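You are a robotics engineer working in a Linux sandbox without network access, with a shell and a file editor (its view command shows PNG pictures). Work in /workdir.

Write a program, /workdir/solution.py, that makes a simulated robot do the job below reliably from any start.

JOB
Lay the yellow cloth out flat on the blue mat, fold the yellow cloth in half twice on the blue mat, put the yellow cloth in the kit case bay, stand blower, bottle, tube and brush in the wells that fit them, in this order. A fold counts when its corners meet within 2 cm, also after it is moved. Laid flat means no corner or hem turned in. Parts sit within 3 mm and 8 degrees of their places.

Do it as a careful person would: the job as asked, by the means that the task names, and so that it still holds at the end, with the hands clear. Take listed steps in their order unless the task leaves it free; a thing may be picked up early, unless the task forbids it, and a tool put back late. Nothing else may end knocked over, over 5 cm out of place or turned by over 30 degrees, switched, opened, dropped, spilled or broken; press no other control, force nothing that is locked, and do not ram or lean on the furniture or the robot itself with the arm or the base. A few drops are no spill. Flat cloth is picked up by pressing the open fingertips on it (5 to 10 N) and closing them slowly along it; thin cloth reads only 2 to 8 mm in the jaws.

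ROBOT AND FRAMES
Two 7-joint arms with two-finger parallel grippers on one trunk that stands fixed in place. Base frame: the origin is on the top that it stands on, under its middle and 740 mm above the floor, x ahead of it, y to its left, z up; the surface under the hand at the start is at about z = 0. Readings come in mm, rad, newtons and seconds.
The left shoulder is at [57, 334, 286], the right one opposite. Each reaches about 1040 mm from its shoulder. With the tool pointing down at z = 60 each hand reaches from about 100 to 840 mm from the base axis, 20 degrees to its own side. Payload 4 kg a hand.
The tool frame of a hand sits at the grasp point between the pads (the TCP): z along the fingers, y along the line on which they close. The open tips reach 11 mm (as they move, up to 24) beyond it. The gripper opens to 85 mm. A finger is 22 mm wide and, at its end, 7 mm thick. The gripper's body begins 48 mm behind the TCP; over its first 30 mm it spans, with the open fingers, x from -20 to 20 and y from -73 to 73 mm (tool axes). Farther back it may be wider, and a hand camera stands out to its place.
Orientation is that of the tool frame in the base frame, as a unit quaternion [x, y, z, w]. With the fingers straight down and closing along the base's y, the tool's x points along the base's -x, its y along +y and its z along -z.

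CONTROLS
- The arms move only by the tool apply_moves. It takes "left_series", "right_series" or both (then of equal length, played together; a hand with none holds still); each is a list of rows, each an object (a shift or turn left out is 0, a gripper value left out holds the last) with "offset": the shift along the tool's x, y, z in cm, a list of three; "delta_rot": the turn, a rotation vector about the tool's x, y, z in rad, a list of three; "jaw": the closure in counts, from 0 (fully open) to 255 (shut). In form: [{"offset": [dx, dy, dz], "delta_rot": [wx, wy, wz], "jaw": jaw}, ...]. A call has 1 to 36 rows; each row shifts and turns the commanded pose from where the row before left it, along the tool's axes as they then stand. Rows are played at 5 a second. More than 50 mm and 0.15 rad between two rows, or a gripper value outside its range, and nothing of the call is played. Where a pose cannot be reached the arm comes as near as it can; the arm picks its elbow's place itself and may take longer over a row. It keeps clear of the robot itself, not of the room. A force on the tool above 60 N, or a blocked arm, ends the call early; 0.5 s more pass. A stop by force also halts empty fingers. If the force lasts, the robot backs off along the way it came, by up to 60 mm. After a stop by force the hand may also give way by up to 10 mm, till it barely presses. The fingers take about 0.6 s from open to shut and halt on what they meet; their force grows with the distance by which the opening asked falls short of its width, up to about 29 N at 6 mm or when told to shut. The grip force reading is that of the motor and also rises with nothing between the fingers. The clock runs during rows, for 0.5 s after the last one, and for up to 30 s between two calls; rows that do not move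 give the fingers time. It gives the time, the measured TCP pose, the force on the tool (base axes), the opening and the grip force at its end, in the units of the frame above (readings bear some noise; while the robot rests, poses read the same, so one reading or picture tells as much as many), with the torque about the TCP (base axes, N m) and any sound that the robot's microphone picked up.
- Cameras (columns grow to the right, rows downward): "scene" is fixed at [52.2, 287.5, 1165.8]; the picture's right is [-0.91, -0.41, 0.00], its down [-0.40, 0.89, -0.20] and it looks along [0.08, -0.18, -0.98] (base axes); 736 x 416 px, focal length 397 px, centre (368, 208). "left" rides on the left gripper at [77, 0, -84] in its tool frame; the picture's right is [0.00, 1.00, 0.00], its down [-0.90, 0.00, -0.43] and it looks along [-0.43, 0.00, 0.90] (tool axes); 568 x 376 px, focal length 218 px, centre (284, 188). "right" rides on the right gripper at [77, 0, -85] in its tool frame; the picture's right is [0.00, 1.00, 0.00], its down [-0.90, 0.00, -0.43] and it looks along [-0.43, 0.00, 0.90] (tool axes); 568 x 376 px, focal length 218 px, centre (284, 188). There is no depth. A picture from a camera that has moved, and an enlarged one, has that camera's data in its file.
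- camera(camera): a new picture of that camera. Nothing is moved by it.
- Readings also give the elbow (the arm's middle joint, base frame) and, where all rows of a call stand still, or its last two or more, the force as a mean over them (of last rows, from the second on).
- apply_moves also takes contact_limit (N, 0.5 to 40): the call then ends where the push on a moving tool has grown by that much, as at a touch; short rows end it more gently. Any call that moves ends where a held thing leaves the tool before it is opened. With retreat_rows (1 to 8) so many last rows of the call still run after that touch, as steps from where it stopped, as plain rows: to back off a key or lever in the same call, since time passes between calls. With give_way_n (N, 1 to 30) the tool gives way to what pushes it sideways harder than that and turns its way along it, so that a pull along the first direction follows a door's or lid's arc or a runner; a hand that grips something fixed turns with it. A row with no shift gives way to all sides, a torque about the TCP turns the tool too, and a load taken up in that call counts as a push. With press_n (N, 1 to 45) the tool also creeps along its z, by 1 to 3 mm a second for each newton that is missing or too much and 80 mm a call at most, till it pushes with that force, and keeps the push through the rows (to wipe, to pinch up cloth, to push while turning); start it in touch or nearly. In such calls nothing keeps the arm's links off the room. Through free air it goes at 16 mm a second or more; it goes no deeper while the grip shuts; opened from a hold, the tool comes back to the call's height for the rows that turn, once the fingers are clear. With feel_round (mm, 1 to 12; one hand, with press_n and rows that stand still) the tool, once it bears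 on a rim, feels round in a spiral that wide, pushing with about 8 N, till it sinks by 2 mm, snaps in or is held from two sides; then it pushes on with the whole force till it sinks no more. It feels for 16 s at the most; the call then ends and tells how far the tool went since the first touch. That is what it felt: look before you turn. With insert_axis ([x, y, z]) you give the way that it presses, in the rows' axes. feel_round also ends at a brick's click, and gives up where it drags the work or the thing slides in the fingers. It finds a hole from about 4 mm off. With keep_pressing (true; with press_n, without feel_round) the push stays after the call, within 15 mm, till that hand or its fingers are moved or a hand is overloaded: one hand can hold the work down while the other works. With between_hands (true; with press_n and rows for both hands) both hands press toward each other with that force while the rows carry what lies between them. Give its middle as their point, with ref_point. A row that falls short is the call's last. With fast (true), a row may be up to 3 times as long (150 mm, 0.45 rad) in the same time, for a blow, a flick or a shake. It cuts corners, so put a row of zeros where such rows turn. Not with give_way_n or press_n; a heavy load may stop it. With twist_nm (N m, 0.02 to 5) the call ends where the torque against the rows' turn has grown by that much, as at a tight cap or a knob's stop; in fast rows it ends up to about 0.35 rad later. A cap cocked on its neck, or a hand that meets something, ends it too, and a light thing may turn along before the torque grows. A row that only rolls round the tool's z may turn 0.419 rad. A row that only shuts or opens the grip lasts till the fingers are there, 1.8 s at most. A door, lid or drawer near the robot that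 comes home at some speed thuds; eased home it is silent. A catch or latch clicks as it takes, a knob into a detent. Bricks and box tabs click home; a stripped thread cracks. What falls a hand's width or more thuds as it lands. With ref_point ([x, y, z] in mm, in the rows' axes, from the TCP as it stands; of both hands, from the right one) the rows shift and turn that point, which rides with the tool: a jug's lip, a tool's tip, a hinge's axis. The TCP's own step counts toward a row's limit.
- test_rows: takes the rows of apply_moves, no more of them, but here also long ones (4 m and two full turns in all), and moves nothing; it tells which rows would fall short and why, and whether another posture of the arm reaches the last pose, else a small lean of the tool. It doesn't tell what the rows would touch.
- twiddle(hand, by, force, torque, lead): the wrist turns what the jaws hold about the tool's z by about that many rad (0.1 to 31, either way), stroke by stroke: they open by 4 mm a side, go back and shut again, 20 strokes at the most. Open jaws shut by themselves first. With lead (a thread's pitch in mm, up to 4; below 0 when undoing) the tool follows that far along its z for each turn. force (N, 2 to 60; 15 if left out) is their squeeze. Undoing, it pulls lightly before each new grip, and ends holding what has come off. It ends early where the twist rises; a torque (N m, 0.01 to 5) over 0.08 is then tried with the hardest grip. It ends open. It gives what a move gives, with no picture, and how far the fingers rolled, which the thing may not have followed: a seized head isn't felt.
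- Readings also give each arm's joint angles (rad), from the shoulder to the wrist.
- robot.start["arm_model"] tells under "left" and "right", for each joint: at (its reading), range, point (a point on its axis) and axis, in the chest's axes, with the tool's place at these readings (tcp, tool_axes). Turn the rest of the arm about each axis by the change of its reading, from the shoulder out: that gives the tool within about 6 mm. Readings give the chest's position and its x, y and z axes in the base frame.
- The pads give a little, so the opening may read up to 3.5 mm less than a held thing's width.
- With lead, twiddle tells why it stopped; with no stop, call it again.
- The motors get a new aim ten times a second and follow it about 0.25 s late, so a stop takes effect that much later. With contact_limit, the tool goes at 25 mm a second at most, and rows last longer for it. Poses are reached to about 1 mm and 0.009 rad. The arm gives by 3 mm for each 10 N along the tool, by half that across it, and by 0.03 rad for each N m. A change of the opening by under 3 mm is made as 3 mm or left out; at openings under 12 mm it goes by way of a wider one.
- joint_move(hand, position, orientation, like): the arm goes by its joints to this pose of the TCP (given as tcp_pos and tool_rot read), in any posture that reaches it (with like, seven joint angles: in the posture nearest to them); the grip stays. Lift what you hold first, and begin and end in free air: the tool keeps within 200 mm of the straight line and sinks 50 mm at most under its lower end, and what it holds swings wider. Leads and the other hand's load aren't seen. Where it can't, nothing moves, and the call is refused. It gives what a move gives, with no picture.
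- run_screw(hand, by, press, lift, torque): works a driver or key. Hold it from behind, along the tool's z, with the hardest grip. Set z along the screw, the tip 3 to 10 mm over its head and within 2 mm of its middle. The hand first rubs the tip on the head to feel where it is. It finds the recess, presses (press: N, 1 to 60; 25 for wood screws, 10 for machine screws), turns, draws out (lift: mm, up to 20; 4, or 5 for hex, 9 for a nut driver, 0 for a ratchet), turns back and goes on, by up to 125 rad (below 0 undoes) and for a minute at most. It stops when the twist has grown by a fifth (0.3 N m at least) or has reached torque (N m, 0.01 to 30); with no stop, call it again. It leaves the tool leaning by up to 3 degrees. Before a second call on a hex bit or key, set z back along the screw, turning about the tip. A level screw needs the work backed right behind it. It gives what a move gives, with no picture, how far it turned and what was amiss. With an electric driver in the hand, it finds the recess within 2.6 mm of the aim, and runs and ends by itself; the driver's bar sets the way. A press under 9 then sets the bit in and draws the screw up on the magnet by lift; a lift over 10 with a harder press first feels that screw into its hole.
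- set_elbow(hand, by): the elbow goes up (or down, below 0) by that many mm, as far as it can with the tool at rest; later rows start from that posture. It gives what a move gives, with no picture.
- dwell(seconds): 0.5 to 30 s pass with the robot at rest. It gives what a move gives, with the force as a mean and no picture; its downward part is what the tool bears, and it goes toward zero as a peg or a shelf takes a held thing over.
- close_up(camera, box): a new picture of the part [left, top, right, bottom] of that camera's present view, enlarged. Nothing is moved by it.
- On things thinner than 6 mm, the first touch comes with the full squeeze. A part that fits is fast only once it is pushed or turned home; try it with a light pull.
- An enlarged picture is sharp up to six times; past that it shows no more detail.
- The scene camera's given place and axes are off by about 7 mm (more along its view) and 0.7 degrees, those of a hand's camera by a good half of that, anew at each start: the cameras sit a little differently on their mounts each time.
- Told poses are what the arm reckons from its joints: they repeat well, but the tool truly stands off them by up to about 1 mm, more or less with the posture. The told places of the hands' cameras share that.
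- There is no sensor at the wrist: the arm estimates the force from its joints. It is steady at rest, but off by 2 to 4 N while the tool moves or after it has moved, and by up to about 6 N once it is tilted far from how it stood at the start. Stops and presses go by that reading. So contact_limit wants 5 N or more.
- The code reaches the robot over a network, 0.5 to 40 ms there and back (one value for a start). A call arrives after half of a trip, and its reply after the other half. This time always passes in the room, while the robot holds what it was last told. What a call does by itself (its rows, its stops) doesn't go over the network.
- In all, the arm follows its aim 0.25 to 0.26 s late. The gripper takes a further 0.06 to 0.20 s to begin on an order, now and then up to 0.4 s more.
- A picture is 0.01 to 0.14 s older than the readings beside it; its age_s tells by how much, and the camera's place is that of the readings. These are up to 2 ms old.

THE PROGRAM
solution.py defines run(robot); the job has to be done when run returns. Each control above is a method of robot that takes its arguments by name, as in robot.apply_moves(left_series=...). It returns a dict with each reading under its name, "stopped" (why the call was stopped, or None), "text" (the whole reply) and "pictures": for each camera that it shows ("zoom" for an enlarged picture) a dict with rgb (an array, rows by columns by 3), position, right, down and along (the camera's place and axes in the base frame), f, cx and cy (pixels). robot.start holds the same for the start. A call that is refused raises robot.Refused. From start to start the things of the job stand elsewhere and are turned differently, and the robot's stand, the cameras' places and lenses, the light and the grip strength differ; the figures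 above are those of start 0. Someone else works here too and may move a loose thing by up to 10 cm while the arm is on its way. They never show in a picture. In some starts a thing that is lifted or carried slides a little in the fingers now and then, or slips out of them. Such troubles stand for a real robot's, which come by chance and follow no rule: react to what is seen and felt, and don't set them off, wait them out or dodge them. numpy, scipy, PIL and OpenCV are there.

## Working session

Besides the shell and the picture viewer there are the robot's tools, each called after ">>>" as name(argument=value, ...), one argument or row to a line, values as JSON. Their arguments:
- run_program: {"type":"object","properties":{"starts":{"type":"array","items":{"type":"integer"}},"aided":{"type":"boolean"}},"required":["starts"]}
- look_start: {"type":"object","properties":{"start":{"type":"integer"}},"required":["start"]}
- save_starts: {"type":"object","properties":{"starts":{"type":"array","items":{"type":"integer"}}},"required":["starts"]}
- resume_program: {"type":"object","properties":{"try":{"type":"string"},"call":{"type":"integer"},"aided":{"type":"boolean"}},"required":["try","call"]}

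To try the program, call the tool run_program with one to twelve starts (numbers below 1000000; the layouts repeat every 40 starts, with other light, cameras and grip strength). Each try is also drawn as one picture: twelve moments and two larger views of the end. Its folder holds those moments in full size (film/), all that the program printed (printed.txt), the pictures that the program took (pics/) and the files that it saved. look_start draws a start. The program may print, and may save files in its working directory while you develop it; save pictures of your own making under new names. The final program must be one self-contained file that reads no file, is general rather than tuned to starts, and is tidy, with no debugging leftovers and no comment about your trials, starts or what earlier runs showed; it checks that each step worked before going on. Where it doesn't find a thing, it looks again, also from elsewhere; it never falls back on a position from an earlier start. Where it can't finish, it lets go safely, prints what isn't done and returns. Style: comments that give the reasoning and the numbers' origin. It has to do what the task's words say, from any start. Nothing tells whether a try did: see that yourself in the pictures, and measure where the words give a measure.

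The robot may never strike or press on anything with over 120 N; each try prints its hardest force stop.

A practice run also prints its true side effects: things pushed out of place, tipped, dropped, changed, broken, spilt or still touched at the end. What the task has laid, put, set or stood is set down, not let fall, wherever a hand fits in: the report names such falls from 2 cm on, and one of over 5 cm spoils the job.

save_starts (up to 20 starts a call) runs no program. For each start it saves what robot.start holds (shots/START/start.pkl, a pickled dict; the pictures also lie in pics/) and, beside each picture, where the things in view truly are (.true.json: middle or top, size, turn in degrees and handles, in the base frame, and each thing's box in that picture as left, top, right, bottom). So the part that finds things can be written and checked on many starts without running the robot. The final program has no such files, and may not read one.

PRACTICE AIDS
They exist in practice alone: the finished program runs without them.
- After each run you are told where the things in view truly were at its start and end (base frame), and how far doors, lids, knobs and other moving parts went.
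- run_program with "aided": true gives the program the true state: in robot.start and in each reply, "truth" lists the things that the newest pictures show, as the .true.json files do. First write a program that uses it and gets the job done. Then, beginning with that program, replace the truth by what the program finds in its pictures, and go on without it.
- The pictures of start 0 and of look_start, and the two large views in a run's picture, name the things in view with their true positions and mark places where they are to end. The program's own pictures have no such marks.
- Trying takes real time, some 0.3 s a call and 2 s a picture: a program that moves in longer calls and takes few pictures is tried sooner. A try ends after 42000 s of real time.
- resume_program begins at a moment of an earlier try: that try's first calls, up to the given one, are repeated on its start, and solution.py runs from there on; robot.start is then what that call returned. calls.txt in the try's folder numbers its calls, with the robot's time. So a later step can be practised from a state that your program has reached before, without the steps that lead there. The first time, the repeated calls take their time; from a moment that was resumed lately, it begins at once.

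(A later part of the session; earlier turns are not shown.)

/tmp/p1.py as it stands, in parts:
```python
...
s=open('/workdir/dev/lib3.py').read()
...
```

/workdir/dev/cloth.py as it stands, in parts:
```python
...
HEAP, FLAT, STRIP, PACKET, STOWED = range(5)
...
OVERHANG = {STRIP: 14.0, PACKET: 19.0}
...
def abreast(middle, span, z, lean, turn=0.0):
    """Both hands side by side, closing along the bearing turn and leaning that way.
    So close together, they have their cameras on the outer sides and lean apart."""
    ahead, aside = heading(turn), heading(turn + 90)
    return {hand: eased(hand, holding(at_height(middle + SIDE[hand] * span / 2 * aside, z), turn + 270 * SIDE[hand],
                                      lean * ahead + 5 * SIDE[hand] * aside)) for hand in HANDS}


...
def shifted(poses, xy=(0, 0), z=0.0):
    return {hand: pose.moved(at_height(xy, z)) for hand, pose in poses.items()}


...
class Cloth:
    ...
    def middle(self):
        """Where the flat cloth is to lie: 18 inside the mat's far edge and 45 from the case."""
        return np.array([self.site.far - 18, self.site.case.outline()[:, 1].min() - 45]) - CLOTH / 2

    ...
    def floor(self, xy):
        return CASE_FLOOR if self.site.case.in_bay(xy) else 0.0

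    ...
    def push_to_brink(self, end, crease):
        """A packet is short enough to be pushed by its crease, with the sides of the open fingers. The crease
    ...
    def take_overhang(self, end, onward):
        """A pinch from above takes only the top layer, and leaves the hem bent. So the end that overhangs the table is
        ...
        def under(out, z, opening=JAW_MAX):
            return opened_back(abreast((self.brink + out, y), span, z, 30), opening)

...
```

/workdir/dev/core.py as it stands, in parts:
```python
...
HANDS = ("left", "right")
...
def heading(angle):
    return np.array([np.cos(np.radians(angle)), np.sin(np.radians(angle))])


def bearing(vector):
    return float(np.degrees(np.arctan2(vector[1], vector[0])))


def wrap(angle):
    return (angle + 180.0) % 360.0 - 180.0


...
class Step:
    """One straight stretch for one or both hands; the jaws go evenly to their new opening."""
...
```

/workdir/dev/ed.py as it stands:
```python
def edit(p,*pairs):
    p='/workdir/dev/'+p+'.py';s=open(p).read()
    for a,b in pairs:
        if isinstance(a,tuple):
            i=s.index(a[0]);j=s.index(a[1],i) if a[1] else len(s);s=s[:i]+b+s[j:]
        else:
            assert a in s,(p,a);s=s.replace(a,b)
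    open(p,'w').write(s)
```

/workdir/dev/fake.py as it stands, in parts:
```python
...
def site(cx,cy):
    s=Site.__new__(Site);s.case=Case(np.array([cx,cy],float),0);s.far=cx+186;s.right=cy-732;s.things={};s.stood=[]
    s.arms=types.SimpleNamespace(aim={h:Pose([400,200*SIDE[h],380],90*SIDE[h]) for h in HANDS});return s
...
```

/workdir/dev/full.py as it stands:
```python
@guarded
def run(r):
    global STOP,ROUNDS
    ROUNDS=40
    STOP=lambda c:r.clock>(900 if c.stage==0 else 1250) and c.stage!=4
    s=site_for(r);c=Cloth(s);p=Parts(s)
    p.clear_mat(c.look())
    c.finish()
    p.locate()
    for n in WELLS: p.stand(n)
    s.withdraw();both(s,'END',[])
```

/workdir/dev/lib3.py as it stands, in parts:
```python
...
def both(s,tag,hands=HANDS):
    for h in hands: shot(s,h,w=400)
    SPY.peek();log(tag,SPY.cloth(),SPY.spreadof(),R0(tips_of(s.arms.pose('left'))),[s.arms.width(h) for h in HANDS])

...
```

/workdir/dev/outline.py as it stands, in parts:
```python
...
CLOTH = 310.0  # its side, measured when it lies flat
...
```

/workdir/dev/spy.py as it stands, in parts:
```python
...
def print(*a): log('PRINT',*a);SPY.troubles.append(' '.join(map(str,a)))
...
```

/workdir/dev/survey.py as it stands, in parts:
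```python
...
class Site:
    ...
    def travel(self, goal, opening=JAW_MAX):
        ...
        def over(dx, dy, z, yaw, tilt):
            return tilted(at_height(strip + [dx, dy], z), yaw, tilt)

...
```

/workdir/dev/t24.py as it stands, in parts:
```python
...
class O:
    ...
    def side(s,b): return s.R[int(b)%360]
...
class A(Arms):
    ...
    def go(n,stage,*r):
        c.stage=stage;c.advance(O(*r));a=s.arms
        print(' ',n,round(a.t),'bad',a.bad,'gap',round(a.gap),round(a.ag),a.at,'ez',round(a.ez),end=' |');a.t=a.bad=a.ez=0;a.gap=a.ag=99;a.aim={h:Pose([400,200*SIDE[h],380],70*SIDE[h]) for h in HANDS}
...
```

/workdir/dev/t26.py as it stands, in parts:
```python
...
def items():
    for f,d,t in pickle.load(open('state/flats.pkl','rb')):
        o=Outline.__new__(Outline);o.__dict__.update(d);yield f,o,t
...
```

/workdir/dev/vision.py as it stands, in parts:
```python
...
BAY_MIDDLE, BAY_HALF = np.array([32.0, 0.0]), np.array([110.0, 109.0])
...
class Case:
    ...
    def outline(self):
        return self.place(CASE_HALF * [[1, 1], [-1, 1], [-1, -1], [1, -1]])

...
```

```bash
cd /workdir/dev; cp cloth.py cloth_v060.py; python3 - <<'E'
from ed import edit
edit('cloth',
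("OVERHANG = {STRIP: 14.0, PACKET: 19.0}","OVERHANG = {STRIP: 14.0, PACKET: 17.0}"),
("# that ends short; a lone hem droops beyond 15, and layers stiffen each other.","# that ends short; from 24 on, it droops out of the finger's reach."),
("EMPTY = 0.25      # shut jaws read 0.0, and 0.7 more for each layer between them\n","EMPTY = 0.25      # shut jaws read 0.0, and 0.7 more for each layer between them\nAJAR = 12.0       # the opening for stroking the cloth, which would wedge between shut fingertips\n"),
("So two shut fingertips press on it near two corners","So the fingertips press on it near two corners"),
("                self.site.travel(shifted(start, z=70), 0)\n","                self.site.travel(shifted(start, z=70), AJAR)\n"),
("np.array([self.brink + OVERHANG[STRIP] - np.linalg.norm(line) / 2, CLOTH / 4 - 14])","np.array([self.brink + OVERHANG[STRIP] - CLOTH / 2 - 3, CLOTH / 4 - 14])"),
(("                # The ridge stands up between the fingers, so the rear ones push it over.\n","                return True\n        return False\n\n    def corner_seen"),
'''                # The ridge stands up between the fingers. The rear ones tip it over by its top, since at its foot they would drag the strip.
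                self.arms.go(Step(shifted(path[-1], (0, 9), 1.5), dict.fromkeys(HANDS, 22), rows=3), Step(rows=1),
                             *(Step(shifted(path[-1], (0, ahead), z), speed=35) for ahead, z in ((7, 8), (20, 8), (31, 3), (31, 15))),
                             Step(shifted(path[-1], (0, 31), 80)))
'''),
(("    def push_to_brink(self, end, crease):","        last = lie - 2"),'''    def push_to_brink(self, end, crease):
        """A packet is short enough to be pushed by its crease, with the sides of the open fingers. The crease gives by
        up to 10 mm, so it may take a second push, and a packet that lies askew is pushed with the fingers askew the other way."""
        by, lie = self.brink + self.overhang + 3 * (self.tries - 1) - end.middle[0], wrap(bearing(crease.inward))
'''),
("        return min(end.start[0], end.end[0]) < self.brink + self.overhang / 2\n","        return min(end.start[0], end.end[0], end.middle[0] - 4) < self.brink + self.overhang / 2\n"),
("[under(32, -22), under(4, -3)]","[under(32, -26), under(4, -3)]"),
("Step(under(32, -22), speed=90), Step(under(8, -22), speed=40)","Step(under(32, -26), speed=90), Step(under(7, -26), speed=40)"),
("    def land(self, span, depths, seen):",'''    def stroke(self, edge, span, turn=0.0):
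        """The end that was held stays bent up. So the fingertips stroke it down toward its edge, whose middle is given."""
        way = [abreast(edge - short * heading(turn), span, self.floor(edge) + z, 5, turn) for short, z in ((42, 60), (38, 20), (12, 7), (12, 60))]
        self.arms.go(Step(way[0], dict.fromkeys(HANDS, AJAR), rows=4), Step(way[1], speed=80), Step(way[2], speed=35), Step(rows=2),
                     Step(shifted(way[2], z=12), speed=40), Step(way[3]))
        if DEBUG: both(self.site, 'stroked', [])

    def land(self, span, depths, seen):'''),
("        if DEBUG: both(self.site, 'released')\n","        if DEBUG: both(self.site, 'released', [])\n        self.stroke((seen[\"left\"] + seen[\"right\"]) / 2, span)\n"),
("""            self.push_to_brink(end, outline.side(180))
        y, span, _ = self.take_overhang(end, laying)
""","""            return self.push_to_brink(end, outline.side(180))
        y, span, depths = self.take_overhang(end, laying)
"""),
("""shifted(poses, 22 * ahead, 70).items()}, speed=60))
""","""shifted(poses, 22 * ahead, 70).items()}, speed=60))
        if DEBUG: both(self.site, 'released', [])
        self.stroke(grip + np.mean(list(depths.values())) * ahead, span, turn)
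"""),
("BAY_MIDDLE + (17 - BAY_HALF[0] + CLOTH / 2 - self.overhang, 0)","BAY_MIDDLE + (15 - BAY_HALF[0] + CLOTH / 2 - self.overhang, 0)"),
("self.stage in (STRIP, PACKET) and self.tries <= 3 and","self.stage in (STRIP, PACKET) and self.tries <= (3 if self.stage == STRIP else 5) and"),
("(CLOTH / 2 - 14, CLOTH / 2 + 11)","(CLOTH / 2 - 17, CLOTH / 2 + 11)"),
)
edit('t24',("    go('stow',PACKET,s.far-171,s.far-16,-77,77);print()","    go('push',PACKET,s.far-171,s.far-16,-77,77);go('stow',PACKET,s.far-131,s.far+24,-77,77);print()"))
E
python3 t24.py 0
```

```text
  sm 15 bad 0 gap 35 99 None ez 4 |  sm 14 bad 0 gap 30 59 [ 225. -179.   95.] ez 0 |  sm 18 bad 0 gap 30 -121 [168.  80. 190.] ez 0 |  F1 18 bad 0 gap 16 39 [256. -58. 215.] ez 4 |  T2 37 bad 0 gap 29 46 [497. -66.  49.] ez 4 |  push 9 bad 0 gap 72 99 [497. -66.  49.] ez 0 |  stow 30 bad 0 gap 13 47 [541. -67.  73.] ez 4 |
  sm 15 bad 0 gap 35 99 None ez 4 |  sm 14 bad 0 gap 30 59 [225. -83.  93.] ez 0 |  sm 14 bad 0 gap 30 12 [230. 180. 190.] ez 0 |  F1 18 bad 0 gap 53 34 [256. -30. 215.] ez 4 |  T2 37 bad 0 gap 29 46 [497. -66.  49.] ez 4 |  push 9 bad 0 gap 99 99 [497. -66.  49.] ez 0 |   BAD ['right'] [445. 290.  42.] -270 [ 10. -11.] [  52.   74.    0.   28.  -16.   76. -138.]
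  stow 31 bad 1 gap 13 32 [280. 293. 219.] ez 8 |
  sm 15 bad 0 gap 35 84 [ 271. -183.  190.] ez 0 |  sm 13 bad 0 gap 24 30 [ 176. -181.   25.] ez 4 |  sm 14 bad 0 gap 29 24 [ 436. -190.  190.] ez 0 |  F1 18 bad 0 gap 15 13 [ 482. -176.  215.] ez 0 |  T2 37 bad 0 gap 29 46 [447. -66.  49.] ez 0 |  push 9 bad 0 gap 72 99 [447. -66.  49.] ez 0 |  stow 30 bad 0 gap 13 47 [491. -67.  73.] ez 0 |
  sm 15 bad 0 gap 35 92 [334. -88. 190.] ez 4 |  sm 13 bad 0 gap 24 31 [175. -83.  93.] ez 0 |  sm 14 bad 0 gap 30 22 [202. 142. 209.] ez 4 |  F1 19 bad 0 gap 23 13 [ 482. -176.  215.] ez 0 |  T2 37 bad 0 gap 29 46 [447. -66.  49.] ez 0 |  push 9 bad 0 gap 99 99 [447. -66.  49.] ez 0 |  stow 31 bad 0 gap 13 25 [230. 293. 219.] ez 4 |
```

```bash
cd /workdir; sed -i 's/900 if c.stage==0 else 1250/760 if c.stage==0 else 1050/' dev/full.py; ./mk core vision survey outline hang cloth parts spy lib3 full
```

```text
(no output)
```

>>> run_program(
  starts=[41,42,43,44,45,46,47,48,49,50,51,52],
  aided=true,
)

```text
start 41: the program ran to its end; ended at 1114 s after 722 calls; force stops 0; side effects: none; picture: runs/061_start41/film.png
truly, at the start (base frame, mm): yellow cloth middle [298.0, 83.0, 17.0], its own corners [[328.0, -38.0, 1.0], [286.0, 32.0, 3.0], [342.0, 224.0, 1.0], [261.0, 42.0, 1.0]], 24% lying open; blue mat top [235.0, 60.0, 0.0], turned 90.0 degrees; kit case bay top [377.0, 360.0, 4.0], turned 90.0 degrees; air blower middle [396.0, -29.0, 58.0], turned 94.0 degrees; lens fluid bottle middle [80.0, -216.0, 40.0], turned -86.0 degrees; swab tube middle [363.0, -270.0, 40.0], turned -148.0 degrees; lens brush middle [250.0, -196.0, 37.0], turned 102.0 degrees; kit case middle [345.0, 360.0, 14.0], turned 90.0 degrees
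truly, at the end (base frame, mm): yellow cloth middle [373.0, 361.0, 7.0], its own corners [[447.0, 285.0, 7.0], [445.0, 280.0, 6.0], [446.0, 282.0, 14.0], [445.0, 284.0, 13.0]], 26% lying open; blue mat top [235.0, 60.0, 0.0], turned 90.0 degrees; kit case bay top [380.0, 361.0, 4.0], turned 90.0 degrees; air blower middle [236.0, 283.0, 62.0], turned 92.0 degrees; lens fluid bottle middle [236.0, 349.0, 44.0], turned -116.0 degrees; swab tube middle [237.0, 402.0, 44.0], turned -118.0 degrees; lens brush middle [237.0, 448.0, 41.0], turned 50.0 degrees; kit case middle [348.0, 361.0, 14.0], turned 90.0 degrees; brown shipping box lid flap middle [315.0, 643.0, 2.0], turned to 0.0 degrees (shut 90.0, open 0.0); brown shipping box right lid wing middle [209.0, 741.0, 2.0], turned to 0.0 degrees (shut 90.0, open 0.0); brown shipping box lid middle [315.0, 744.0, 2.0], turned to 0.0 degrees (shut 90.0, open 0.0); brown shipping box left lid wing middle [421.0, 741.0, 2.0], turned to 0.0 degrees (shut 90.0, open 0.0); brown shipping box right back ear middle [199.0, 851.0, 2.0], turned to 0.0 degrees (shut 90.0, open 0.0); leaflet middle [41.0, 940.0, 133.0], turned 90.0 degrees; brown shipping box back wall middle [315.0, 850.0, 2.0], turned to -0.0 degrees (shut 90.0, open 0.0)
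truly, parts that move: brown shipping box lid flap turns from 90 (shut) to 0 (open) degrees: 0 at the start, 0 to 0 on the way, 0 at the end; brown shipping box lid turns from 90 (shut) to 0 (open) degrees: 0 at the start, 0 to 0 on the way, 0 at the end; brown shipping box right lid wing turns from 90 (shut) to 0 (open) degrees: 0 at the start, 0 to 0 on the way, 0 at the end; brown shipping box left lid wing turns from 90 (shut) to 0 (open) degrees: 0 at the start, 0 to 0 on the way, 0 at the end; brown shipping box left back ear turns from 90 (shut) to 0 (open) degrees: 0 at the start, 0 to 0 on the way, 0 at the end; brown shipping box back wall turns from 90 (shut) to 0 (open) degrees: -0 at the start, -0 to -0 on the way, -0 at the end; brown shipping box right back ear turns from 90 (shut) to 0 (open) degrees: 0 at the start, 0 to 0 on the way, 0 at the end
ok 1114s stages 000111000000001123334 troubles 0

start 42: the program ran to its end; ended at 711 s after 515 calls; force stops 0; side effects: none; picture: runs/061_start42/film.png
truly, at the start (base frame, mm): yellow cloth middle [273.0, 1.0, 21.0], its own corners [[309.0, -126.0, 13.0], [248.0, -37.0, 10.0], [297.0, 45.0, 7.0], [269.0, -45.0, 60.0]], 20% lying open; blue mat top [185.0, 10.0, 0.0], turned 90.0 degrees; kit case bay top [327.0, 310.0, 4.0], turned 90.0 degrees; air blower middle [396.0, -251.0, 58.0], turned -44.0 degrees; lens fluid bottle middle [412.0, -384.0, 40.0], turned 19.0 degrees; swab tube middle [46.0, -131.0, 40.0], turned -120.0 degrees; lens brush middle [201.0, -206.0, 37.0], turned 86.0 degrees; kit case middle [295.0, 310.0, 14.0], turned 90.0 degrees
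truly, at the end (base frame, mm): yellow cloth middle [324.0, 311.0, 9.0], its own corners [[394.0, 238.0, 7.0], [394.0, 240.0, 6.0], [393.0, 240.0, 5.0], [389.0, 233.0, 5.0]], 25% lying open; blue mat top [185.0, 10.0, 0.0], turned 90.0 degrees; kit case bay top [326.0, 311.0, 4.0], turned 90.0 degrees; air blower middle [181.0, 232.0, 62.0], turned -57.0 degrees; lens fluid bottle middle [182.0, 299.0, 44.0], turned 19.0 degrees; swab tube middle [182.0, 352.0, 44.0], turned -60.0 degrees; lens brush middle [182.0, 398.0, 41.0], turned 162.0 degrees; kit case middle [294.0, 311.0, 14.0], turned 90.0 degrees; brown shipping box lid flap middle [265.0, 593.0, 2.0], turned to 0.0 degrees (shut 90.0, open 0.0); brown shipping box right lid wing middle [159.0, 691.0, 2.0], turned to 0.0 degrees (shut 90.0, open 0.0); brown shipping box lid middle [265.0, 694.0, 2.0], turned to 0.0 degrees (shut 90.0, open 0.0); brown shipping box left lid wing middle [371.0, 691.0, 2.0], turned to 0.0 degrees (shut 90.0, open 0.0); brown shipping box back wall middle [265.0, 800.0, 2.0], turned to -0.0 degrees (shut 90.0, open 0.0)
truly, parts that move: brown shipping box lid flap turns from 90 (shut) to 0 (open) degrees: 0 at the start, 0 to 0 on the way, 0 at the end; brown shipping box lid turns from 90 (shut) to 0 (open) degrees: 0 at the start, 0 to 0 on the way, 0 at the end; brown shipping box right lid wing turns from 90 (shut) to 0 (open) degrees: 0 at the start, 0 to 0 on the way, 0 at the end; brown shipping box left lid wing turns from 90 (shut) to 0 (open) degrees: 0 at the start, 0 to 0 on the way, 0 at the end; brown shipping box left back ear turns from 90 (shut) to 0 (open) degrees: 0 at the start, 0 to 0 on the way, 0 at the end; brown shipping box back wall turns from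 90 (shut) to 0 (open) degrees: -0 at the start, -0 to -0 on the way, -0 at the end
ok 711s stages 0011123334 troubles 3

start 43: the program ran to its end; ended at 791 s after 497 calls; force stops 0; side effects: none; picture: runs/061_start43/film.png
truly, at the start (base frame, mm): yellow cloth middle [255.0, 40.0, 21.0], its own corners [[256.0, -81.0, 4.0], [222.0, 6.0, 10.0], [290.0, 100.0, 4.0], [206.0, 3.0, 49.0]], 18% lying open; blue mat top [235.0, 60.0, 0.0], turned 90.0 degrees; kit case bay top [377.0, 360.0, 4.0], turned 90.0 degrees; air blower middle [189.0, -106.0, 58.0], turned 153.0 degrees; lens fluid bottle middle [280.0, -133.0, 40.0], turned 126.0 degrees; swab tube middle [252.0, -305.0, 40.0], turned 128.0 degrees; lens brush middle [285.0, -212.0, 37.0], turned 59.0 degrees; kit case middle [345.0, 360.0, 14.0], turned 90.0 degrees
truly, at the end (base frame, mm): yellow cloth middle [374.0, 358.0, 7.0], its own corners [[450.0, 290.0, 7.0], [450.0, 283.0, 5.0], [447.0, 283.0, 16.0], [445.0, 284.0, 14.0]], 25% lying open; blue mat top [235.0, 60.0, 0.0], turned 90.0 degrees; kit case bay top [378.0, 361.0, 4.0], turned 90.0 degrees; air blower middle [234.0, 281.0, 62.0], turned 135.0 degrees; lens fluid bottle middle [234.0, 347.0, 44.0], turned 125.0 degrees; swab tube middle [234.0, 402.0, 44.0], turned 8.0 degrees; lens brush middle [235.0, 448.0, 41.0], turned 49.0 degrees; kit case middle [346.0, 361.0, 14.0], turned 90.0 degrees; brown shipping box lid flap middle [315.0, 643.0, 2.0], turned to 0.0 degrees (shut 90.0, open 0.0); brown shipping box right lid wing middle [209.0, 741.0, 2.0], turned to 0.0 degrees (shut 90.0, open 0.0); brown shipping box lid middle [315.0, 744.0, 2.0], turned to 0.0 degrees (shut 90.0, open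 0.0); brown shipping box left lid wing middle [421.0, 741.0, 2.0], turned to 0.0 degrees (shut 90.0, open 0.0); brown shipping box right back ear middle [199.0, 851.0, 2.0], turned to 0.0 degrees (shut 90.0, open 0.0); leaflet middle [41.0, 940.0, 133.0], turned 90.0 degrees
truly, parts that move: brown shipping box lid flap turns from 90 (shut) to 0 (open) degrees: 0 at the start, 0 to 0 on the way, 0 at the end; brown shipping box lid turns from 90 (shut) to 0 (open) degrees: 0 at the start, 0 to 0 on the way, 0 at the end; brown shipping box right lid wing turns from 90 (shut) to 0 (open) degrees: 0 at the start, 0 to 0 on the way, 0 at the end; brown shipping box left lid wing turns from 90 (shut) to 0 (open) degrees: 0 at the start, 0 to 0 on the way, 0 at the end; brown shipping box left back ear turns from 90 (shut) to 0 (open) degrees: 0 at the start, 0 to 0 on the way, 0 at the end; brown shipping box back wall turns from 90 (shut) to 0 (open) degrees: -0 at the start, -0 to -0 on the way, -0 at the end; brown shipping box right back ear turns from 90 (shut) to 0 (open) degrees: 0 at the start, 0 to 0 on the way, 0 at the end
ok 791s stages 0000001112334 troubles 0

start 44: the program ran to its end; ended at 691 s after 466 calls; force stops 0; side effects: none; picture: runs/061_start44/film.png
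truly, at the start (base frame, mm): yellow cloth middle [285.0, 27.0, 18.0], its own corners [[267.0, -112.0, 1.0], [261.0, 0.0, 1.0], [374.0, 108.0, 1.0], [237.0, 2.0, 38.0]], 22% lying open; blue mat top [235.0, 60.0, 0.0], turned 90.0 degrees; kit case bay top [377.0, 360.0, 4.0], turned 90.0 degrees; air blower middle [192.0, -271.0, 58.0], turned -70.0 degrees; lens fluid bottle middle [250.0, -170.0, 40.0], turned -110.0 degrees; swab tube middle [285.0, -221.0, 40.0], turned -170.0 degrees; lens brush middle [298.0, -118.0, 37.0], turned 76.0 degrees; kit case middle [345.0, 360.0, 14.0], turned 90.0 degrees
truly, at the end (base frame, mm): yellow cloth middle [374.0, 359.0, 7.0], its own corners [[450.0, 281.0, 5.0], [445.0, 285.0, 10.0], [448.0, 287.0, 10.0], [450.0, 284.0, 9.0]], 27% lying open; blue mat top [235.0, 60.0, 0.0], turned 90.0 degrees; air blower middle [234.0, 283.0, 62.0], turned -69.0 degrees; lens fluid bottle middle [235.0, 349.0, 44.0], turned -156.0 degrees; swab tube middle [234.0, 402.0, 44.0], turned -176.0 degrees; lens brush middle [235.0, 449.0, 41.0], turned 67.0 degrees; kit case middle [346.0, 362.0, 14.0], turned 90.0 degrees; brown shipping box lid flap middle [315.0, 643.0, 2.0], turned to 0.0 degrees (shut 90.0, open 0.0); brown shipping box right lid wing middle [209.0, 741.0, 2.0], turned to 0.0 degrees (shut 90.0, open 0.0); brown shipping box lid middle [315.0, 744.0, 2.0], turned to 0.0 degrees (shut 90.0, open 0.0); brown shipping box left lid wing middle [421.0, 741.0, 2.0], turned to 0.0 degrees (shut 90.0, open 0.0); leaflet middle [41.0, 940.0, 133.0], turned 90.0 degrees
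truly, parts that move: brown shipping box lid flap turns from 90 (shut) to 0 (open) degrees: 0 at the start, 0 to 0 on the way, 0 at the end; brown shipping box lid turns from 90 (shut) to 0 (open) degrees: 0 at the start, 0 to 0 on the way, 0 at the end; brown shipping box right lid wing turns from 90 (shut) to 0 (open) degrees: 0 at the start, 0 to 0 on the way, 0 at the end; brown shipping box left lid wing turns from 90 (shut) to 0 (open) degrees: 0 at the start, 0 to 0 on the way, 0 at the end; brown shipping box left back ear turns from 90 (shut) to 0 (open) degrees: 0 at the start, 0 to 0 on the way, 0 at the end; brown shipping box back wall turns from 90 (shut) to 0 (open) degrees: -0 at the start, -0 to -0 on the way, -0 at the end; brown shipping box right back ear turns from 90 (shut) to 0 (open) degrees: 0 at the start, 0 to 0 on the way, 0 at the end
ok 691s stages 00001112334 troubles 0

start 45: the program ran to its end; ended at 938 s after 573 calls; force stops 0; side effects: none; picture: runs/061_start45/film.png
truly, at the start (base frame, mm): yellow cloth middle [264.0, -15.0, 20.0], its own corners [[259.0, -145.0, 1.0], [236.0, -44.0, 10.0], [298.0, 28.0, 5.0], [286.0, -54.0, 50.0]], 18% lying open; blue mat top [185.0, 10.0, 0.0], turned 90.0 degrees; kit case bay top [327.0, 310.0, 4.0], turned 90.0 degrees; air blower middle [339.0, -102.0, 58.0], turned 26.0 degrees; lens fluid bottle middle [426.0, -239.0, 40.0], turned 144.0 degrees; swab tube middle [268.0, -306.0, 40.0], turned -110.0 degrees; lens brush middle [169.0, -170.0, 37.0], turned 63.0 degrees; kit case middle [295.0, 310.0, 14.0], turned 90.0 degrees
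truly, at the end (base frame, mm): yellow cloth middle [320.0, 313.0, 7.0], its own corners [[390.0, 239.0, 7.0], [392.0, 235.0, 6.0], [389.0, 232.0, 5.0], [393.0, 239.0, 6.0]], 26% lying open; blue mat top [185.0, 10.0, 0.0], turned 90.0 degrees; kit case bay top [327.0, 310.0, 4.0], turned 90.0 degrees; air blower middle [184.0, 231.0, 62.0], turned 71.0 degrees; lens fluid bottle middle [184.0, 297.0, 44.0], turned 173.0 degrees; swab tube middle [183.0, 350.0, 44.0], turned -110.0 degrees; lens brush middle [184.0, 397.0, 41.0], turned -12.0 degrees; kit case middle [295.0, 310.0, 14.0], turned 90.0 degrees; brown shipping box lid flap middle [265.0, 593.0, 2.0], turned to 0.0 degrees (shut 90.0, open 0.0); brown shipping box right lid wing middle [159.0, 691.0, 2.0], turned to 0.0 degrees (shut 90.0, open 0.0); brown shipping box lid middle [265.0, 694.0, 2.0], turned to 0.0 degrees (shut 90.0, open 0.0); brown shipping box left lid wing middle [371.0, 691.0, 2.0], turned to 0.0 degrees (shut 90.0, open 0.0); brown shipping box right back ear middle [149.0, 801.0, 2.0], turned to 0.0 degrees (shut 90.0, open 0.0); brown shipping box back wall middle [265.0, 800.0, 2.0], turned to -0.0 degrees (shut 90.0, open 0.0); leaflet middle [-9.0, 890.0, 133.0], turned 90.0 degrees
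truly, parts that move: brown shipping box lid flap turns from 90 (shut) to 0 (open) degrees: 0 at the start, 0 to 0 on the way, 0 at the end; brown shipping box lid turns from 90 (shut) to 0 (open) degrees: 0 at the start, 0 to 0 on the way, 0 at the end; brown shipping box right lid wing turns from 90 (shut) to 0 (open) degrees: 0 at the start, 0 to 0 on the way, 0 at the end; brown shipping box left lid wing turns from 90 (shut) to 0 (open) degrees: 0 at the start, 0 to 0 on the way, 0 at the end; brown shipping box left back ear turns from 90 (shut) to 0 (open) degrees: 0 at the start, 0 to 0 on the way, 0 at the end; brown shipping box back wall turns from 90 (shut) to 0 (open) degrees: -0 at the start, -0 to -0 on the way, -0 at the end; brown shipping box right back ear turns from 90 (shut) to 0 (open) degrees: 0 at the start, 0 to 0 on the way, 0 at the end
ok 938s stages 00000000123334 troubles 0

start 46: the program ran to its end; ended at 661 s after 458 calls; force stops 0; side effects: none; picture: runs/061_start46/film.png
truly, at the start (base frame, mm): yellow cloth middle [315.0, 42.0, 19.0], its own corners [[336.0, -80.0, 13.0], [301.0, 7.0, 1.0], [380.0, 123.0, 1.0], [253.0, 9.0, 11.0]], 22% lying open; blue mat top [235.0, 60.0, 0.0], turned 90.0 degrees; kit case bay top [377.0, 360.0, 4.0], turned 90.0 degrees; air blower middle [221.0, -201.0, 58.0], turned -140.0 degrees; lens fluid bottle middle [385.0, -224.0, 40.0], turned -7.0 degrees; swab tube middle [321.0, -176.0, 40.0], turned 85.0 degrees; lens brush middle [290.0, -248.0, 37.0], turned 128.0 degrees; kit case middle [345.0, 360.0, 14.0], turned 90.0 degrees
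truly, at the end (base frame, mm): yellow cloth middle [363.0, 369.0, 7.0], its own corners [[432.0, 284.0, 11.0], [434.0, 283.0, 11.0], [434.0, 285.0, 5.0], [331.0, 412.0, 5.0]], 26% lying open; blue mat top [235.0, 60.0, 0.0], turned 90.0 degrees; kit case bay top [378.0, 360.0, 4.0], turned 90.0 degrees; air blower middle [234.0, 281.0, 62.0], turned -80.0 degrees; lens fluid bottle middle [234.0, 348.0, 44.0], turned -6.0 degrees; swab tube middle [235.0, 401.0, 44.0], turned -21.0 degrees; lens brush middle [234.0, 448.0, 41.0], turned 108.0 degrees; kit case middle [346.0, 361.0, 14.0], turned 90.0 degrees; brown shipping box lid flap middle [315.0, 643.0, 2.0], turned to 0.0 degrees (shut 90.0, open 0.0); brown shipping box right lid wing middle [209.0, 741.0, 2.0], turned to 0.0 degrees (shut 90.0, open 0.0); brown shipping box lid middle [315.0, 744.0, 2.0], turned to 0.0 degrees (shut 90.0, open 0.0); brown shipping box left lid wing middle [421.0, 741.0, 2.0], turned to 0.0 degrees (shut 90.0, open 0.0); brown shipping box right back ear middle [199.0, 851.0, 2.0], turned to 0.0 degrees (shut 90.0, open 0.0); leaflet middle [41.0, 940.0, 133.0], turned 90.0 degrees
truly, parts that move: brown shipping box lid flap turns from 90 (shut) to 0 (open) degrees: 0 at the start, 0 to 0 on the way, 0 at the end; brown shipping box lid turns from 90 (shut) to 0 (open) degrees: 0 at the start, 0 to 0 on the way, 0 at the end; brown shipping box right lid wing turns from 90 (shut) to 0 (open) degrees: 0 at the start, 0 to 0 on the way, 0 at the end; brown shipping box left lid wing turns from 90 (shut) to 0 (open) degrees: 0 at the start, 0 to 0 on the way, 0 at the end; brown shipping box back wall turns from 90 (shut) to 0 (open) degrees: -0 at the start, -0 to -0 on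 the way, -0 at the end; brown shipping box right back ear turns from 90 (shut) to 0 (open) degrees: 0 at the start, 0 to 0 on the way, 0 at the end
ok 661s stages 00011123334 troubles 1

start 47: the program ran to its end; ended at 714 s after 478 calls; force stops 0; side effects: none; picture: runs/061_start47/film.png
truly, at the start (base frame, mm): yellow cloth middle [151.0, 13.0, 16.0], its own corners [[188.0, -117.0, 23.0], [144.0, -30.0, 5.0], [210.0, 137.0, 2.0], [99.0, -32.0, 5.0]], 27% lying open; blue mat top [185.0, 10.0, 0.0], turned 90.0 degrees; kit case bay top [327.0, 310.0, 4.0], turned 90.0 degrees; air blower middle [186.0, -356.0, 58.0], turned 137.0 degrees; lens fluid bottle middle [274.0, -254.0, 40.0], turned -109.0 degrees; swab tube middle [152.0, -164.0, 40.0], turned 114.0 degrees; lens brush middle [120.0, -238.0, 37.0], turned 111.0 degrees; kit case middle [295.0, 310.0, 14.0], turned 90.0 degrees
truly, at the end (base frame, mm): yellow cloth middle [330.0, 313.0, 7.0], its own corners [[406.0, 234.0, 5.0], [403.0, 241.0, 11.0], [406.0, 242.0, 7.0], [402.0, 237.0, 6.0]], 25% lying open; blue mat top [185.0, 10.0, 0.0], turned 90.0 degrees; kit case bay top [327.0, 311.0, 4.0], turned 90.0 degrees; air blower middle [183.0, 231.0, 62.0], turned 133.0 degrees; lens fluid bottle middle [183.0, 297.0, 44.0], turned -121.0 degrees; swab tube middle [184.0, 351.0, 44.0], turned -37.0 degrees; lens brush middle [184.0, 396.0, 41.0], turned 117.0 degrees; kit case middle [295.0, 311.0, 14.0], turned 90.0 degrees; brown shipping box lid flap middle [265.0, 593.0, 2.0], turned to 0.0 degrees (shut 90.0, open 0.0); brown shipping box right lid wing middle [159.0, 691.0, 2.0], turned to 0.0 degrees (shut 90.0, open 0.0); brown shipping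 box lid middle [265.0, 694.0, 2.0], turned to 0.0 degrees (shut 90.0, open 0.0); brown shipping box left lid wing middle [371.0, 691.0, 2.0], turned to 0.0 degrees (shut 90.0, open 0.0); brown shipping box right back ear middle [149.0, 801.0, 2.0], turned to 0.0 degrees (shut 90.0, open 0.0); brown shipping box back wall middle [265.0, 800.0, 2.0], turned to -0.0 degrees (shut 90.0, open 0.0); leaflet middle [-9.0, 890.0, 133.0], turned 90.0 degrees
truly, parts that move: brown shipping box lid flap turns from 90 (shut) to 0 (open) degrees: 0 at the start, 0 to 0 on the way, 0 at the end; brown shipping box lid turns from 90 (shut) to 0 (open) degrees: 0 at the start, 0 to 0 on the way, 0 at the end; brown shipping box right lid wing turns from 90 (shut) to 0 (open) degrees: 0 at the start, 0 to 0 on the way, 0 at the end; brown shipping box left lid wing turns from 90 (shut) to 0 (open) degrees: 0 at the start, 0 to 0 on the way, 0 at the end; brown shipping box left back ear turns from 90 (shut) to 0 (open) degrees: 0 at the start, 0 to 0 on the way, 0 at the end; brown shipping box back wall turns from 90 (shut) to 0 (open) degrees: -0 at the start, -0 to -0 on the way, -0 at the end; brown shipping box right back ear turns from 90 (shut) to 0 (open) degrees: 0 at the start, 0 to 0 on the way, 0 at the end
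ok 714s stages 000011123334 troubles 0

start 48: the program ran to its end; ended at 993 s after 654 calls; force stops 0; side effects: none; picture: runs/061_start48/film.png
truly, at the start (base frame, mm): yellow cloth middle [318.0, -51.0, 19.0], its own corners [[386.0, -146.0, 16.0], [318.0, -59.0, 1.0], [273.0, 98.0, 1.0], [288.0, -78.0, 9.0]], 21% lying open; blue mat top [235.0, -40.0, 0.0], turned 90.0 degrees; kit case bay top [377.0, 260.0, 4.0], turned 90.0 degrees; air blower middle [402.0, -325.0, 58.0], turned -111.0 degrees; lens fluid bottle middle [351.0, -184.0, 40.0], turned -45.0 degrees; swab tube middle [226.0, -263.0, 40.0], turned 89.0 degrees; lens brush middle [249.0, -305.0, 37.0], turned 94.0 degrees; kit case middle [345.0, 260.0, 14.0], turned 90.0 degrees
truly, at the end (base frame, mm): yellow cloth middle [371.0, 258.0, 8.0], its own corners [[446.0, 188.0, 6.0], [445.0, 188.0, 12.0], [442.0, 182.0, 18.0], [444.0, 182.0, 7.0]], 25% lying open; blue mat top [235.0, -40.0, 0.0], turned 90.0 degrees; kit case bay top [377.0, 261.0, 4.0], turned 90.0 degrees; air blower middle [232.0, 181.0, 62.0], turned -51.0 degrees; lens fluid bottle middle [233.0, 248.0, 44.0], turned -15.0 degrees; swab tube middle [233.0, 301.0, 44.0], turned 175.0 degrees; lens brush middle [233.0, 348.0, 41.0], turned 79.0 degrees; kit case middle [345.0, 261.0, 14.0], turned 90.0 degrees; brown shipping box lid flap middle [315.0, 543.0, 2.0], turned to 0.0 degrees (shut 90.0, open 0.0); brown shipping box right lid wing middle [209.0, 641.0, 2.0], turned to 0.0 degrees (shut 90.0, open 0.0); brown shipping box lid middle [315.0, 644.0, 2.0], turned to 0.0 degrees (shut 90.0, open 0.0); leaflet middle [41.0, 840.0, 133.0], turned 90.0 degrees; brown shipping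 box left lid wing middle [421.0, 641.0, 2.0], turned to 0.0 degrees (shut 90.0, open 0.0); brown shipping box right back ear middle [199.0, 751.0, 2.0], turned to 0.0 degrees (shut 90.0, open 0.0); brown shipping box back wall middle [315.0, 750.0, 2.0], turned to -0.0 degrees (shut 90.0, open 0.0); brown shipping box right side middle [199.0, 862.0, 2.0], turned to 0.0 degrees (shut 90.0, open 0.0)
truly, parts that move: brown shipping box lid flap turns from 90 (shut) to 0 (open) degrees: 0 at the start, 0 to 0 on the way, 0 at the end; brown shipping box lid turns from 90 (shut) to 0 (open) degrees: 0 at the start, 0 to 0 on the way, 0 at the end; brown shipping box right lid wing turns from 90 (shut) to 0 (open) degrees: 0 at the start, 0 to 0 on the way, 0 at the end; brown shipping box left lid wing turns from 90 (shut) to 0 (open) degrees: 0 at the start, 0 to 0 on the way, 0 at the end; brown shipping box back wall turns from 90 (shut) to 0 (open) degrees: -0 at the start, -0 to -0 on the way, -0 at the end; brown shipping box right back ear turns from 90 (shut) to 0 (open) degrees: 0 at the start, 0 to 0 on the way, 0 at the end; brown shipping box right side turns from 90 (shut) to 0 (open) degrees: 0 at the start, 0 to 0 on the way, 0 at the end
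ok 993s stages 000100011123334 troubles 0

start 49: the program ran to its end; ended at 883 s after 561 calls; force stops 0; side effects: none; picture: runs/061_start49/film.png
truly, at the start (base frame, mm): yellow cloth middle [304.0, 16.0, 18.0], its own corners [[306.0, -109.0, 1.0], [266.0, -16.0, 11.0], [333.0, 63.0, 2.0], [362.0, 23.0, 50.0]], 22% lying open; blue mat top [235.0, 60.0, 0.0], turned 90.0 degrees; kit case bay top [377.0, 360.0, 4.0], turned 90.0 degrees; air blower middle [147.0, -138.0, 58.0], turned 155.0 degrees; lens fluid bottle middle [365.0, -323.0, 40.0], turned 116.0 degrees; swab tube middle [263.0, -244.0, 40.0], turned -110.0 degrees; lens brush middle [350.0, -198.0, 37.0], turned 56.0 degrees; kit case middle [345.0, 360.0, 14.0], turned 90.0 degrees
truly, at the end (base frame, mm): yellow cloth middle [367.0, 362.0, 7.0], its own corners [[439.0, 280.0, 7.0], [439.0, 284.0, 8.0], [442.0, 289.0, 8.0], [440.0, 287.0, 8.0]], 26% lying open; blue mat top [235.0, 60.0, 0.0], turned 90.0 degrees; kit case bay top [377.0, 360.0, 4.0], turned 90.0 degrees; air blower middle [233.0, 281.0, 62.0], turned -145.0 degrees; lens fluid bottle middle [232.0, 347.0, 44.0], turned 116.0 degrees; swab tube middle [233.0, 401.0, 44.0], turned -141.0 degrees; lens brush middle [233.0, 447.0, 41.0], turned 72.0 degrees; kit case middle [345.0, 360.0, 14.0], turned 90.0 degrees; brown shipping box lid flap middle [315.0, 643.0, 2.0], turned to 0.0 degrees (shut 90.0, open 0.0); brown shipping box right lid wing middle [209.0, 741.0, 2.0], turned to 0.0 degrees (shut 90.0, open 0.0); brown shipping box lid middle [315.0, 744.0, 2.0], turned to 0.0 degrees (shut 90.0, open 0.0); brown shipping box left lid wing middle [421.0, 741.0, 2.0], turned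 to 0.0 degrees (shut 90.0, open 0.0); leaflet middle [41.0, 940.0, 133.0], turned 90.0 degrees
truly, parts that move: brown shipping box lid flap turns from 90 (shut) to 0 (open) degrees: 0 at the start, 0 to 0 on the way, 0 at the end; brown shipping box lid turns from 90 (shut) to 0 (open) degrees: 0 at the start, 0 to 0 on the way, 0 at the end; brown shipping box right lid wing turns from 90 (shut) to 0 (open) degrees: 0 at the start, 0 to 0 on the way, 0 at the end; brown shipping box left lid wing turns from 90 (shut) to 0 (open) degrees: 0 at the start, 0 to 0 on the way, 0 at the end
ok 883s stages 0000000001112334 troubles 0

start 50: the program ran to its end; ended at 616 s after 435 calls; force stops 0; side effects: none; picture: runs/061_start50/film.png
truly, at the start (base frame, mm): yellow cloth middle [242.0, 54.0, 19.0], its own corners [[236.0, -81.0, 1.0], [215.0, 17.0, 10.0], [236.0, 93.0, 6.0], [209.0, 33.0, 49.0]], 19% lying open; blue mat top [235.0, 60.0, 0.0], turned 90.0 degrees; kit case bay top [377.0, 360.0, 4.0], turned 90.0 degrees; air blower middle [162.0, -264.0, 58.0], turned -33.0 degrees; lens fluid bottle middle [440.0, -172.0, 40.0], turned 172.0 degrees; swab tube middle [395.0, -12.0, 40.0], turned -86.0 degrees; lens brush middle [320.0, -190.0, 37.0], turned 83.0 degrees; kit case middle [345.0, 360.0, 14.0], turned 90.0 degrees
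truly, at the end (base frame, mm): yellow cloth middle [359.0, 355.0, 7.0], its own corners [[438.0, 287.0, 8.0], [435.0, 284.0, 12.0], [434.0, 281.0, 12.0], [433.0, 282.0, 5.0]], 25% lying open; blue mat top [235.0, 60.0, 0.0], turned 90.0 degrees; air blower middle [232.0, 280.0, 62.0], turned -34.0 degrees; lens fluid bottle middle [234.0, 347.0, 44.0], turned 172.0 degrees; swab tube middle [233.0, 401.0, 44.0], turned -131.0 degrees; lens brush middle [233.0, 447.0, 41.0], turned 69.0 degrees; kit case middle [345.0, 360.0, 14.0], turned 90.0 degrees; brown shipping box lid flap middle [315.0, 643.0, 2.0], turned to 0.0 degrees (shut 90.0, open 0.0); brown shipping box right lid wing middle [209.0, 741.0, 2.0], turned to 0.0 degrees (shut 90.0, open 0.0); brown shipping box lid middle [315.0, 744.0, 2.0], turned to 0.0 degrees (shut 90.0, open 0.0); brown shipping box left lid wing middle [421.0, 741.0, 2.0], turned to 0.0 degrees (shut 90.0, open 0.0); brown shipping box right back ear middle [199.0, 851.0, 2.0], turned to 0.0 degrees (shut 90.0, open 0.0); leaflet middle [41.0, 940.0, 133.0], turned 90.0 degrees
truly, parts that move: brown shipping box lid flap turns from 90 (shut) to 0 (open) degrees: 0 at the start, 0 to 0 on the way, 0 at the end; brown shipping box lid turns from 90 (shut) to 0 (open) degrees: 0 at the start, 0 to 0 on the way, 0 at the end; brown shipping box right lid wing turns from 90 (shut) to 0 (open) degrees: 0 at the start, 0 to 0 on the way, 0 at the end; brown shipping box left lid wing turns from 90 (shut) to 0 (open) degrees: 0 at the start, 0 to 0 on the way, 0 at the end; brown shipping box left back ear turns from 90 (shut) to 0 (open) degrees: 0 at the start, 0 to 0 on the way, 0 at the end; brown shipping box back wall turns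 from 90 (shut) to 0 (open) degrees: -0 at the start, -0 to -0 on the way, -0 at the end; brown shipping box right back ear turns from 90 (shut) to 0 (open) degrees: 0 at the start, 0 to 0 on the way, 0 at the end
ok 616s stages 0011123334 troubles 0

start 51: the program ran to its end; ended at 721 s after 480 calls; force stops 0; side effects: none; picture: runs/061_start51/film.png
truly, at the start (base frame, mm): yellow cloth middle [256.0, -31.0, 16.0], its own corners [[302.0, -169.0, 1.0], [236.0, -82.0, 2.0], [288.0, 77.0, 1.0], [283.0, -52.0, 34.0]], 25% lying open; blue mat top [235.0, -40.0, 0.0], turned 90.0 degrees; kit case bay top [377.0, 260.0, 4.0], turned 90.0 degrees; air blower middle [179.0, -324.0, 58.0], turned -146.0 degrees; lens fluid bottle middle [153.0, -167.0, 40.0], turned 176.0 degrees; swab tube middle [273.0, -245.0, 40.0], turned -76.0 degrees; lens brush middle [294.0, -288.0, 37.0], turned 58.0 degrees; kit case middle [345.0, 260.0, 14.0], turned 90.0 degrees
truly, at the end (base frame, mm): yellow cloth middle [378.0, 261.0, 8.0], its own corners [[457.0, 195.0, 10.0], [453.0, 187.0, 6.0], [452.0, 185.0, 5.0], [455.0, 192.0, 15.0]], 25% lying open; blue mat top [235.0, -40.0, 0.0], turned 90.0 degrees; kit case bay top [378.0, 261.0, 4.0], turned 90.0 degrees; air blower middle [234.0, 181.0, 62.0], turned -88.0 degrees; lens fluid bottle middle [234.0, 247.0, 44.0], turned -49.0 degrees; swab tube middle [233.0, 301.0, 44.0], turned -80.0 degrees; lens brush middle [234.0, 348.0, 41.0], turned 45.0 degrees; kit case middle [346.0, 261.0, 14.0], turned 90.0 degrees; brown shipping box lid flap middle [315.0, 543.0, 2.0], turned to 0.0 degrees (shut 90.0, open 0.0); brown shipping box lid middle [315.0, 644.0, 2.0], turned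 to 0.0 degrees (shut 90.0, open 0.0); leaflet middle [41.0, 840.0, 133.0], turned 90.0 degrees; brown shipping box left lid wing middle [421.0, 641.0, 2.0], turned to 0.0 degrees (shut 90.0, open 0.0); brown shipping box right side middle [199.0, 862.0, 2.0], turned to 0.0 degrees (shut 90.0, open 0.0)
truly, parts that move: brown shipping box lid flap turns from 90 (shut) to 0 (open) degrees: 0 at the start, 0 to 0 on the way, 0 at the end; brown shipping box lid turns from 90 (shut) to 0 (open) degrees: 0 at the start, 0 to 0 on the way, 0 at the end; brown shipping box right lid wing turns from 90 (shut) to 0 (open) degrees: 0 at the start, 0 to 0 on the way, 0 at the end; brown shipping box left lid wing turns from 90 (shut) to 0 (open) degrees: 0 at the start, 0 to 0 on the way, 0 at the end; brown shipping box back wall turns from 90 (shut) to 0 (open) degrees: -0 at the start, -0 to -0 on the way, -0 at the end; brown shipping box left back ear turns from 90 (shut) to 0 (open) degrees: 0 at the start, 0 to 0 on the way, 0 at the end; brown shipping box right back ear turns from 90 (shut) to 0 (open) degrees: 0 at the start, 0 to 0 on the way, 0 at the end; brown shipping box right side turns from 90 (shut) to 0 (open) degrees: 0 at the start, 0 to 0 on the way, 0 at the end
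ok 721s stages 00001112334 troubles 1

start 52: the program ran to its end; ended at 617 s after 444 calls; force stops 0; side effects: none; picture: runs/061_start52/film.png
truly, at the start (base frame, mm): yellow cloth middle [307.0, -77.0, 16.0], its own corners [[299.0, -204.0, 12.0], [291.0, -107.0, 5.0], [370.0, 62.0, 1.0], [335.0, -115.0, 37.0]], 24% lying open; blue mat top [235.0, -40.0, 0.0], turned 90.0 degrees; kit case bay top [377.0, 260.0, 4.0], turned 90.0 degrees; air blower middle [448.0, -372.0, 58.0], turned 38.0 degrees; lens fluid bottle middle [440.0, -241.0, 40.0], turned -161.0 degrees; swab tube middle [317.0, -394.0, 40.0], turned 141.0 degrees; lens brush middle [173.0, -206.0, 37.0], turned 128.0 degrees; kit case middle [345.0, 260.0, 14.0], turned 90.0 degrees
truly, at the end (base frame, mm): yellow cloth middle [364.0, 271.0, 8.0], its own corners [[433.0, 183.0, 7.0], [434.0, 186.0, 6.0], [435.0, 185.0, 5.0], [347.0, 316.0, 5.0]], 26% lying open; blue mat top [235.0, -40.0, 0.0], turned 90.0 degrees; kit case bay top [378.0, 262.0, 4.0], turned 90.0 degrees; air blower middle [234.0, 183.0, 62.0], turned 38.0 degrees; lens fluid bottle middle [234.0, 248.0, 44.0], turned -117.0 degrees; swab tube middle [235.0, 303.0, 44.0], turned 141.0 degrees; lens brush middle [235.0, 349.0, 41.0], turned -156.0 degrees; kit case middle [346.0, 262.0, 14.0], turned 90.0 degrees; brown shipping box lid flap middle [315.0, 543.0, 2.0], turned to 0.0 degrees (shut 90.0, open 0.0); brown shipping box right lid wing middle [209.0, 641.0, 2.0], turned to 0.0 degrees (shut 90.0, open 0.0); brown shipping box lid middle [315.0, 644.0, 2.0], turned to 0.0 degrees (shut 90.0, open 0.0); leaflet middle [41.0, 840.0, 133.0], turned 90.0 degrees; brown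 shipping box left lid wing middle [421.0, 641.0, 2.0], turned to 0.0 degrees (shut 90.0, open 0.0); brown shipping box right back ear middle [199.0, 751.0, 2.0], turned to 0.0 degrees (shut 90.0, open 0.0); brown shipping box back wall middle [315.0, 750.0, 2.0], turned to -0.0 degrees (shut 90.0, open 0.0); brown shipping box right side middle [199.0, 862.0, 2.0], turned to 0.0 degrees (shut 90.0, open 0.0)
truly, parts that move: brown shipping box lid flap turns from 90 (shut) to 0 (open) degrees: 0 at the start, 0 to 0 on the way, 0 at the end; brown shipping box lid turns from 90 (shut) to 0 (open) degrees: 0 at the start, 0 to 0 on the way, 0 at the end; brown shipping box right lid wing turns from 90 (shut) to 0 (open) degrees: 0 at the start, 0 to 0 on the way, 0 at the end; brown shipping box left lid wing turns from 90 (shut) to 0 (open) degrees: 0 at the start, 0 to 0 on the way, 0 at the end; brown shipping box back wall turns from 90 (shut) to 0 (open) degrees: -0 at the start, -0 to -0 on the way, -0 at the end; brown shipping box left back ear turns from 90 (shut) to 0 (open) degrees: 0 at the start, 0 to 0 on the way, 0 at the end; brown shipping box right back ear turns from 90 (shut) to 0 (open) degrees: 0 at the start, 0 to 0 on the way, 0 at the end; brown shipping box right side turns from 90 (shut) to 0 (open) degrees: 0 at the start, 0 to 0 on the way, 0 at the end
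ok 617s stages 00110123334 troubles 0
```

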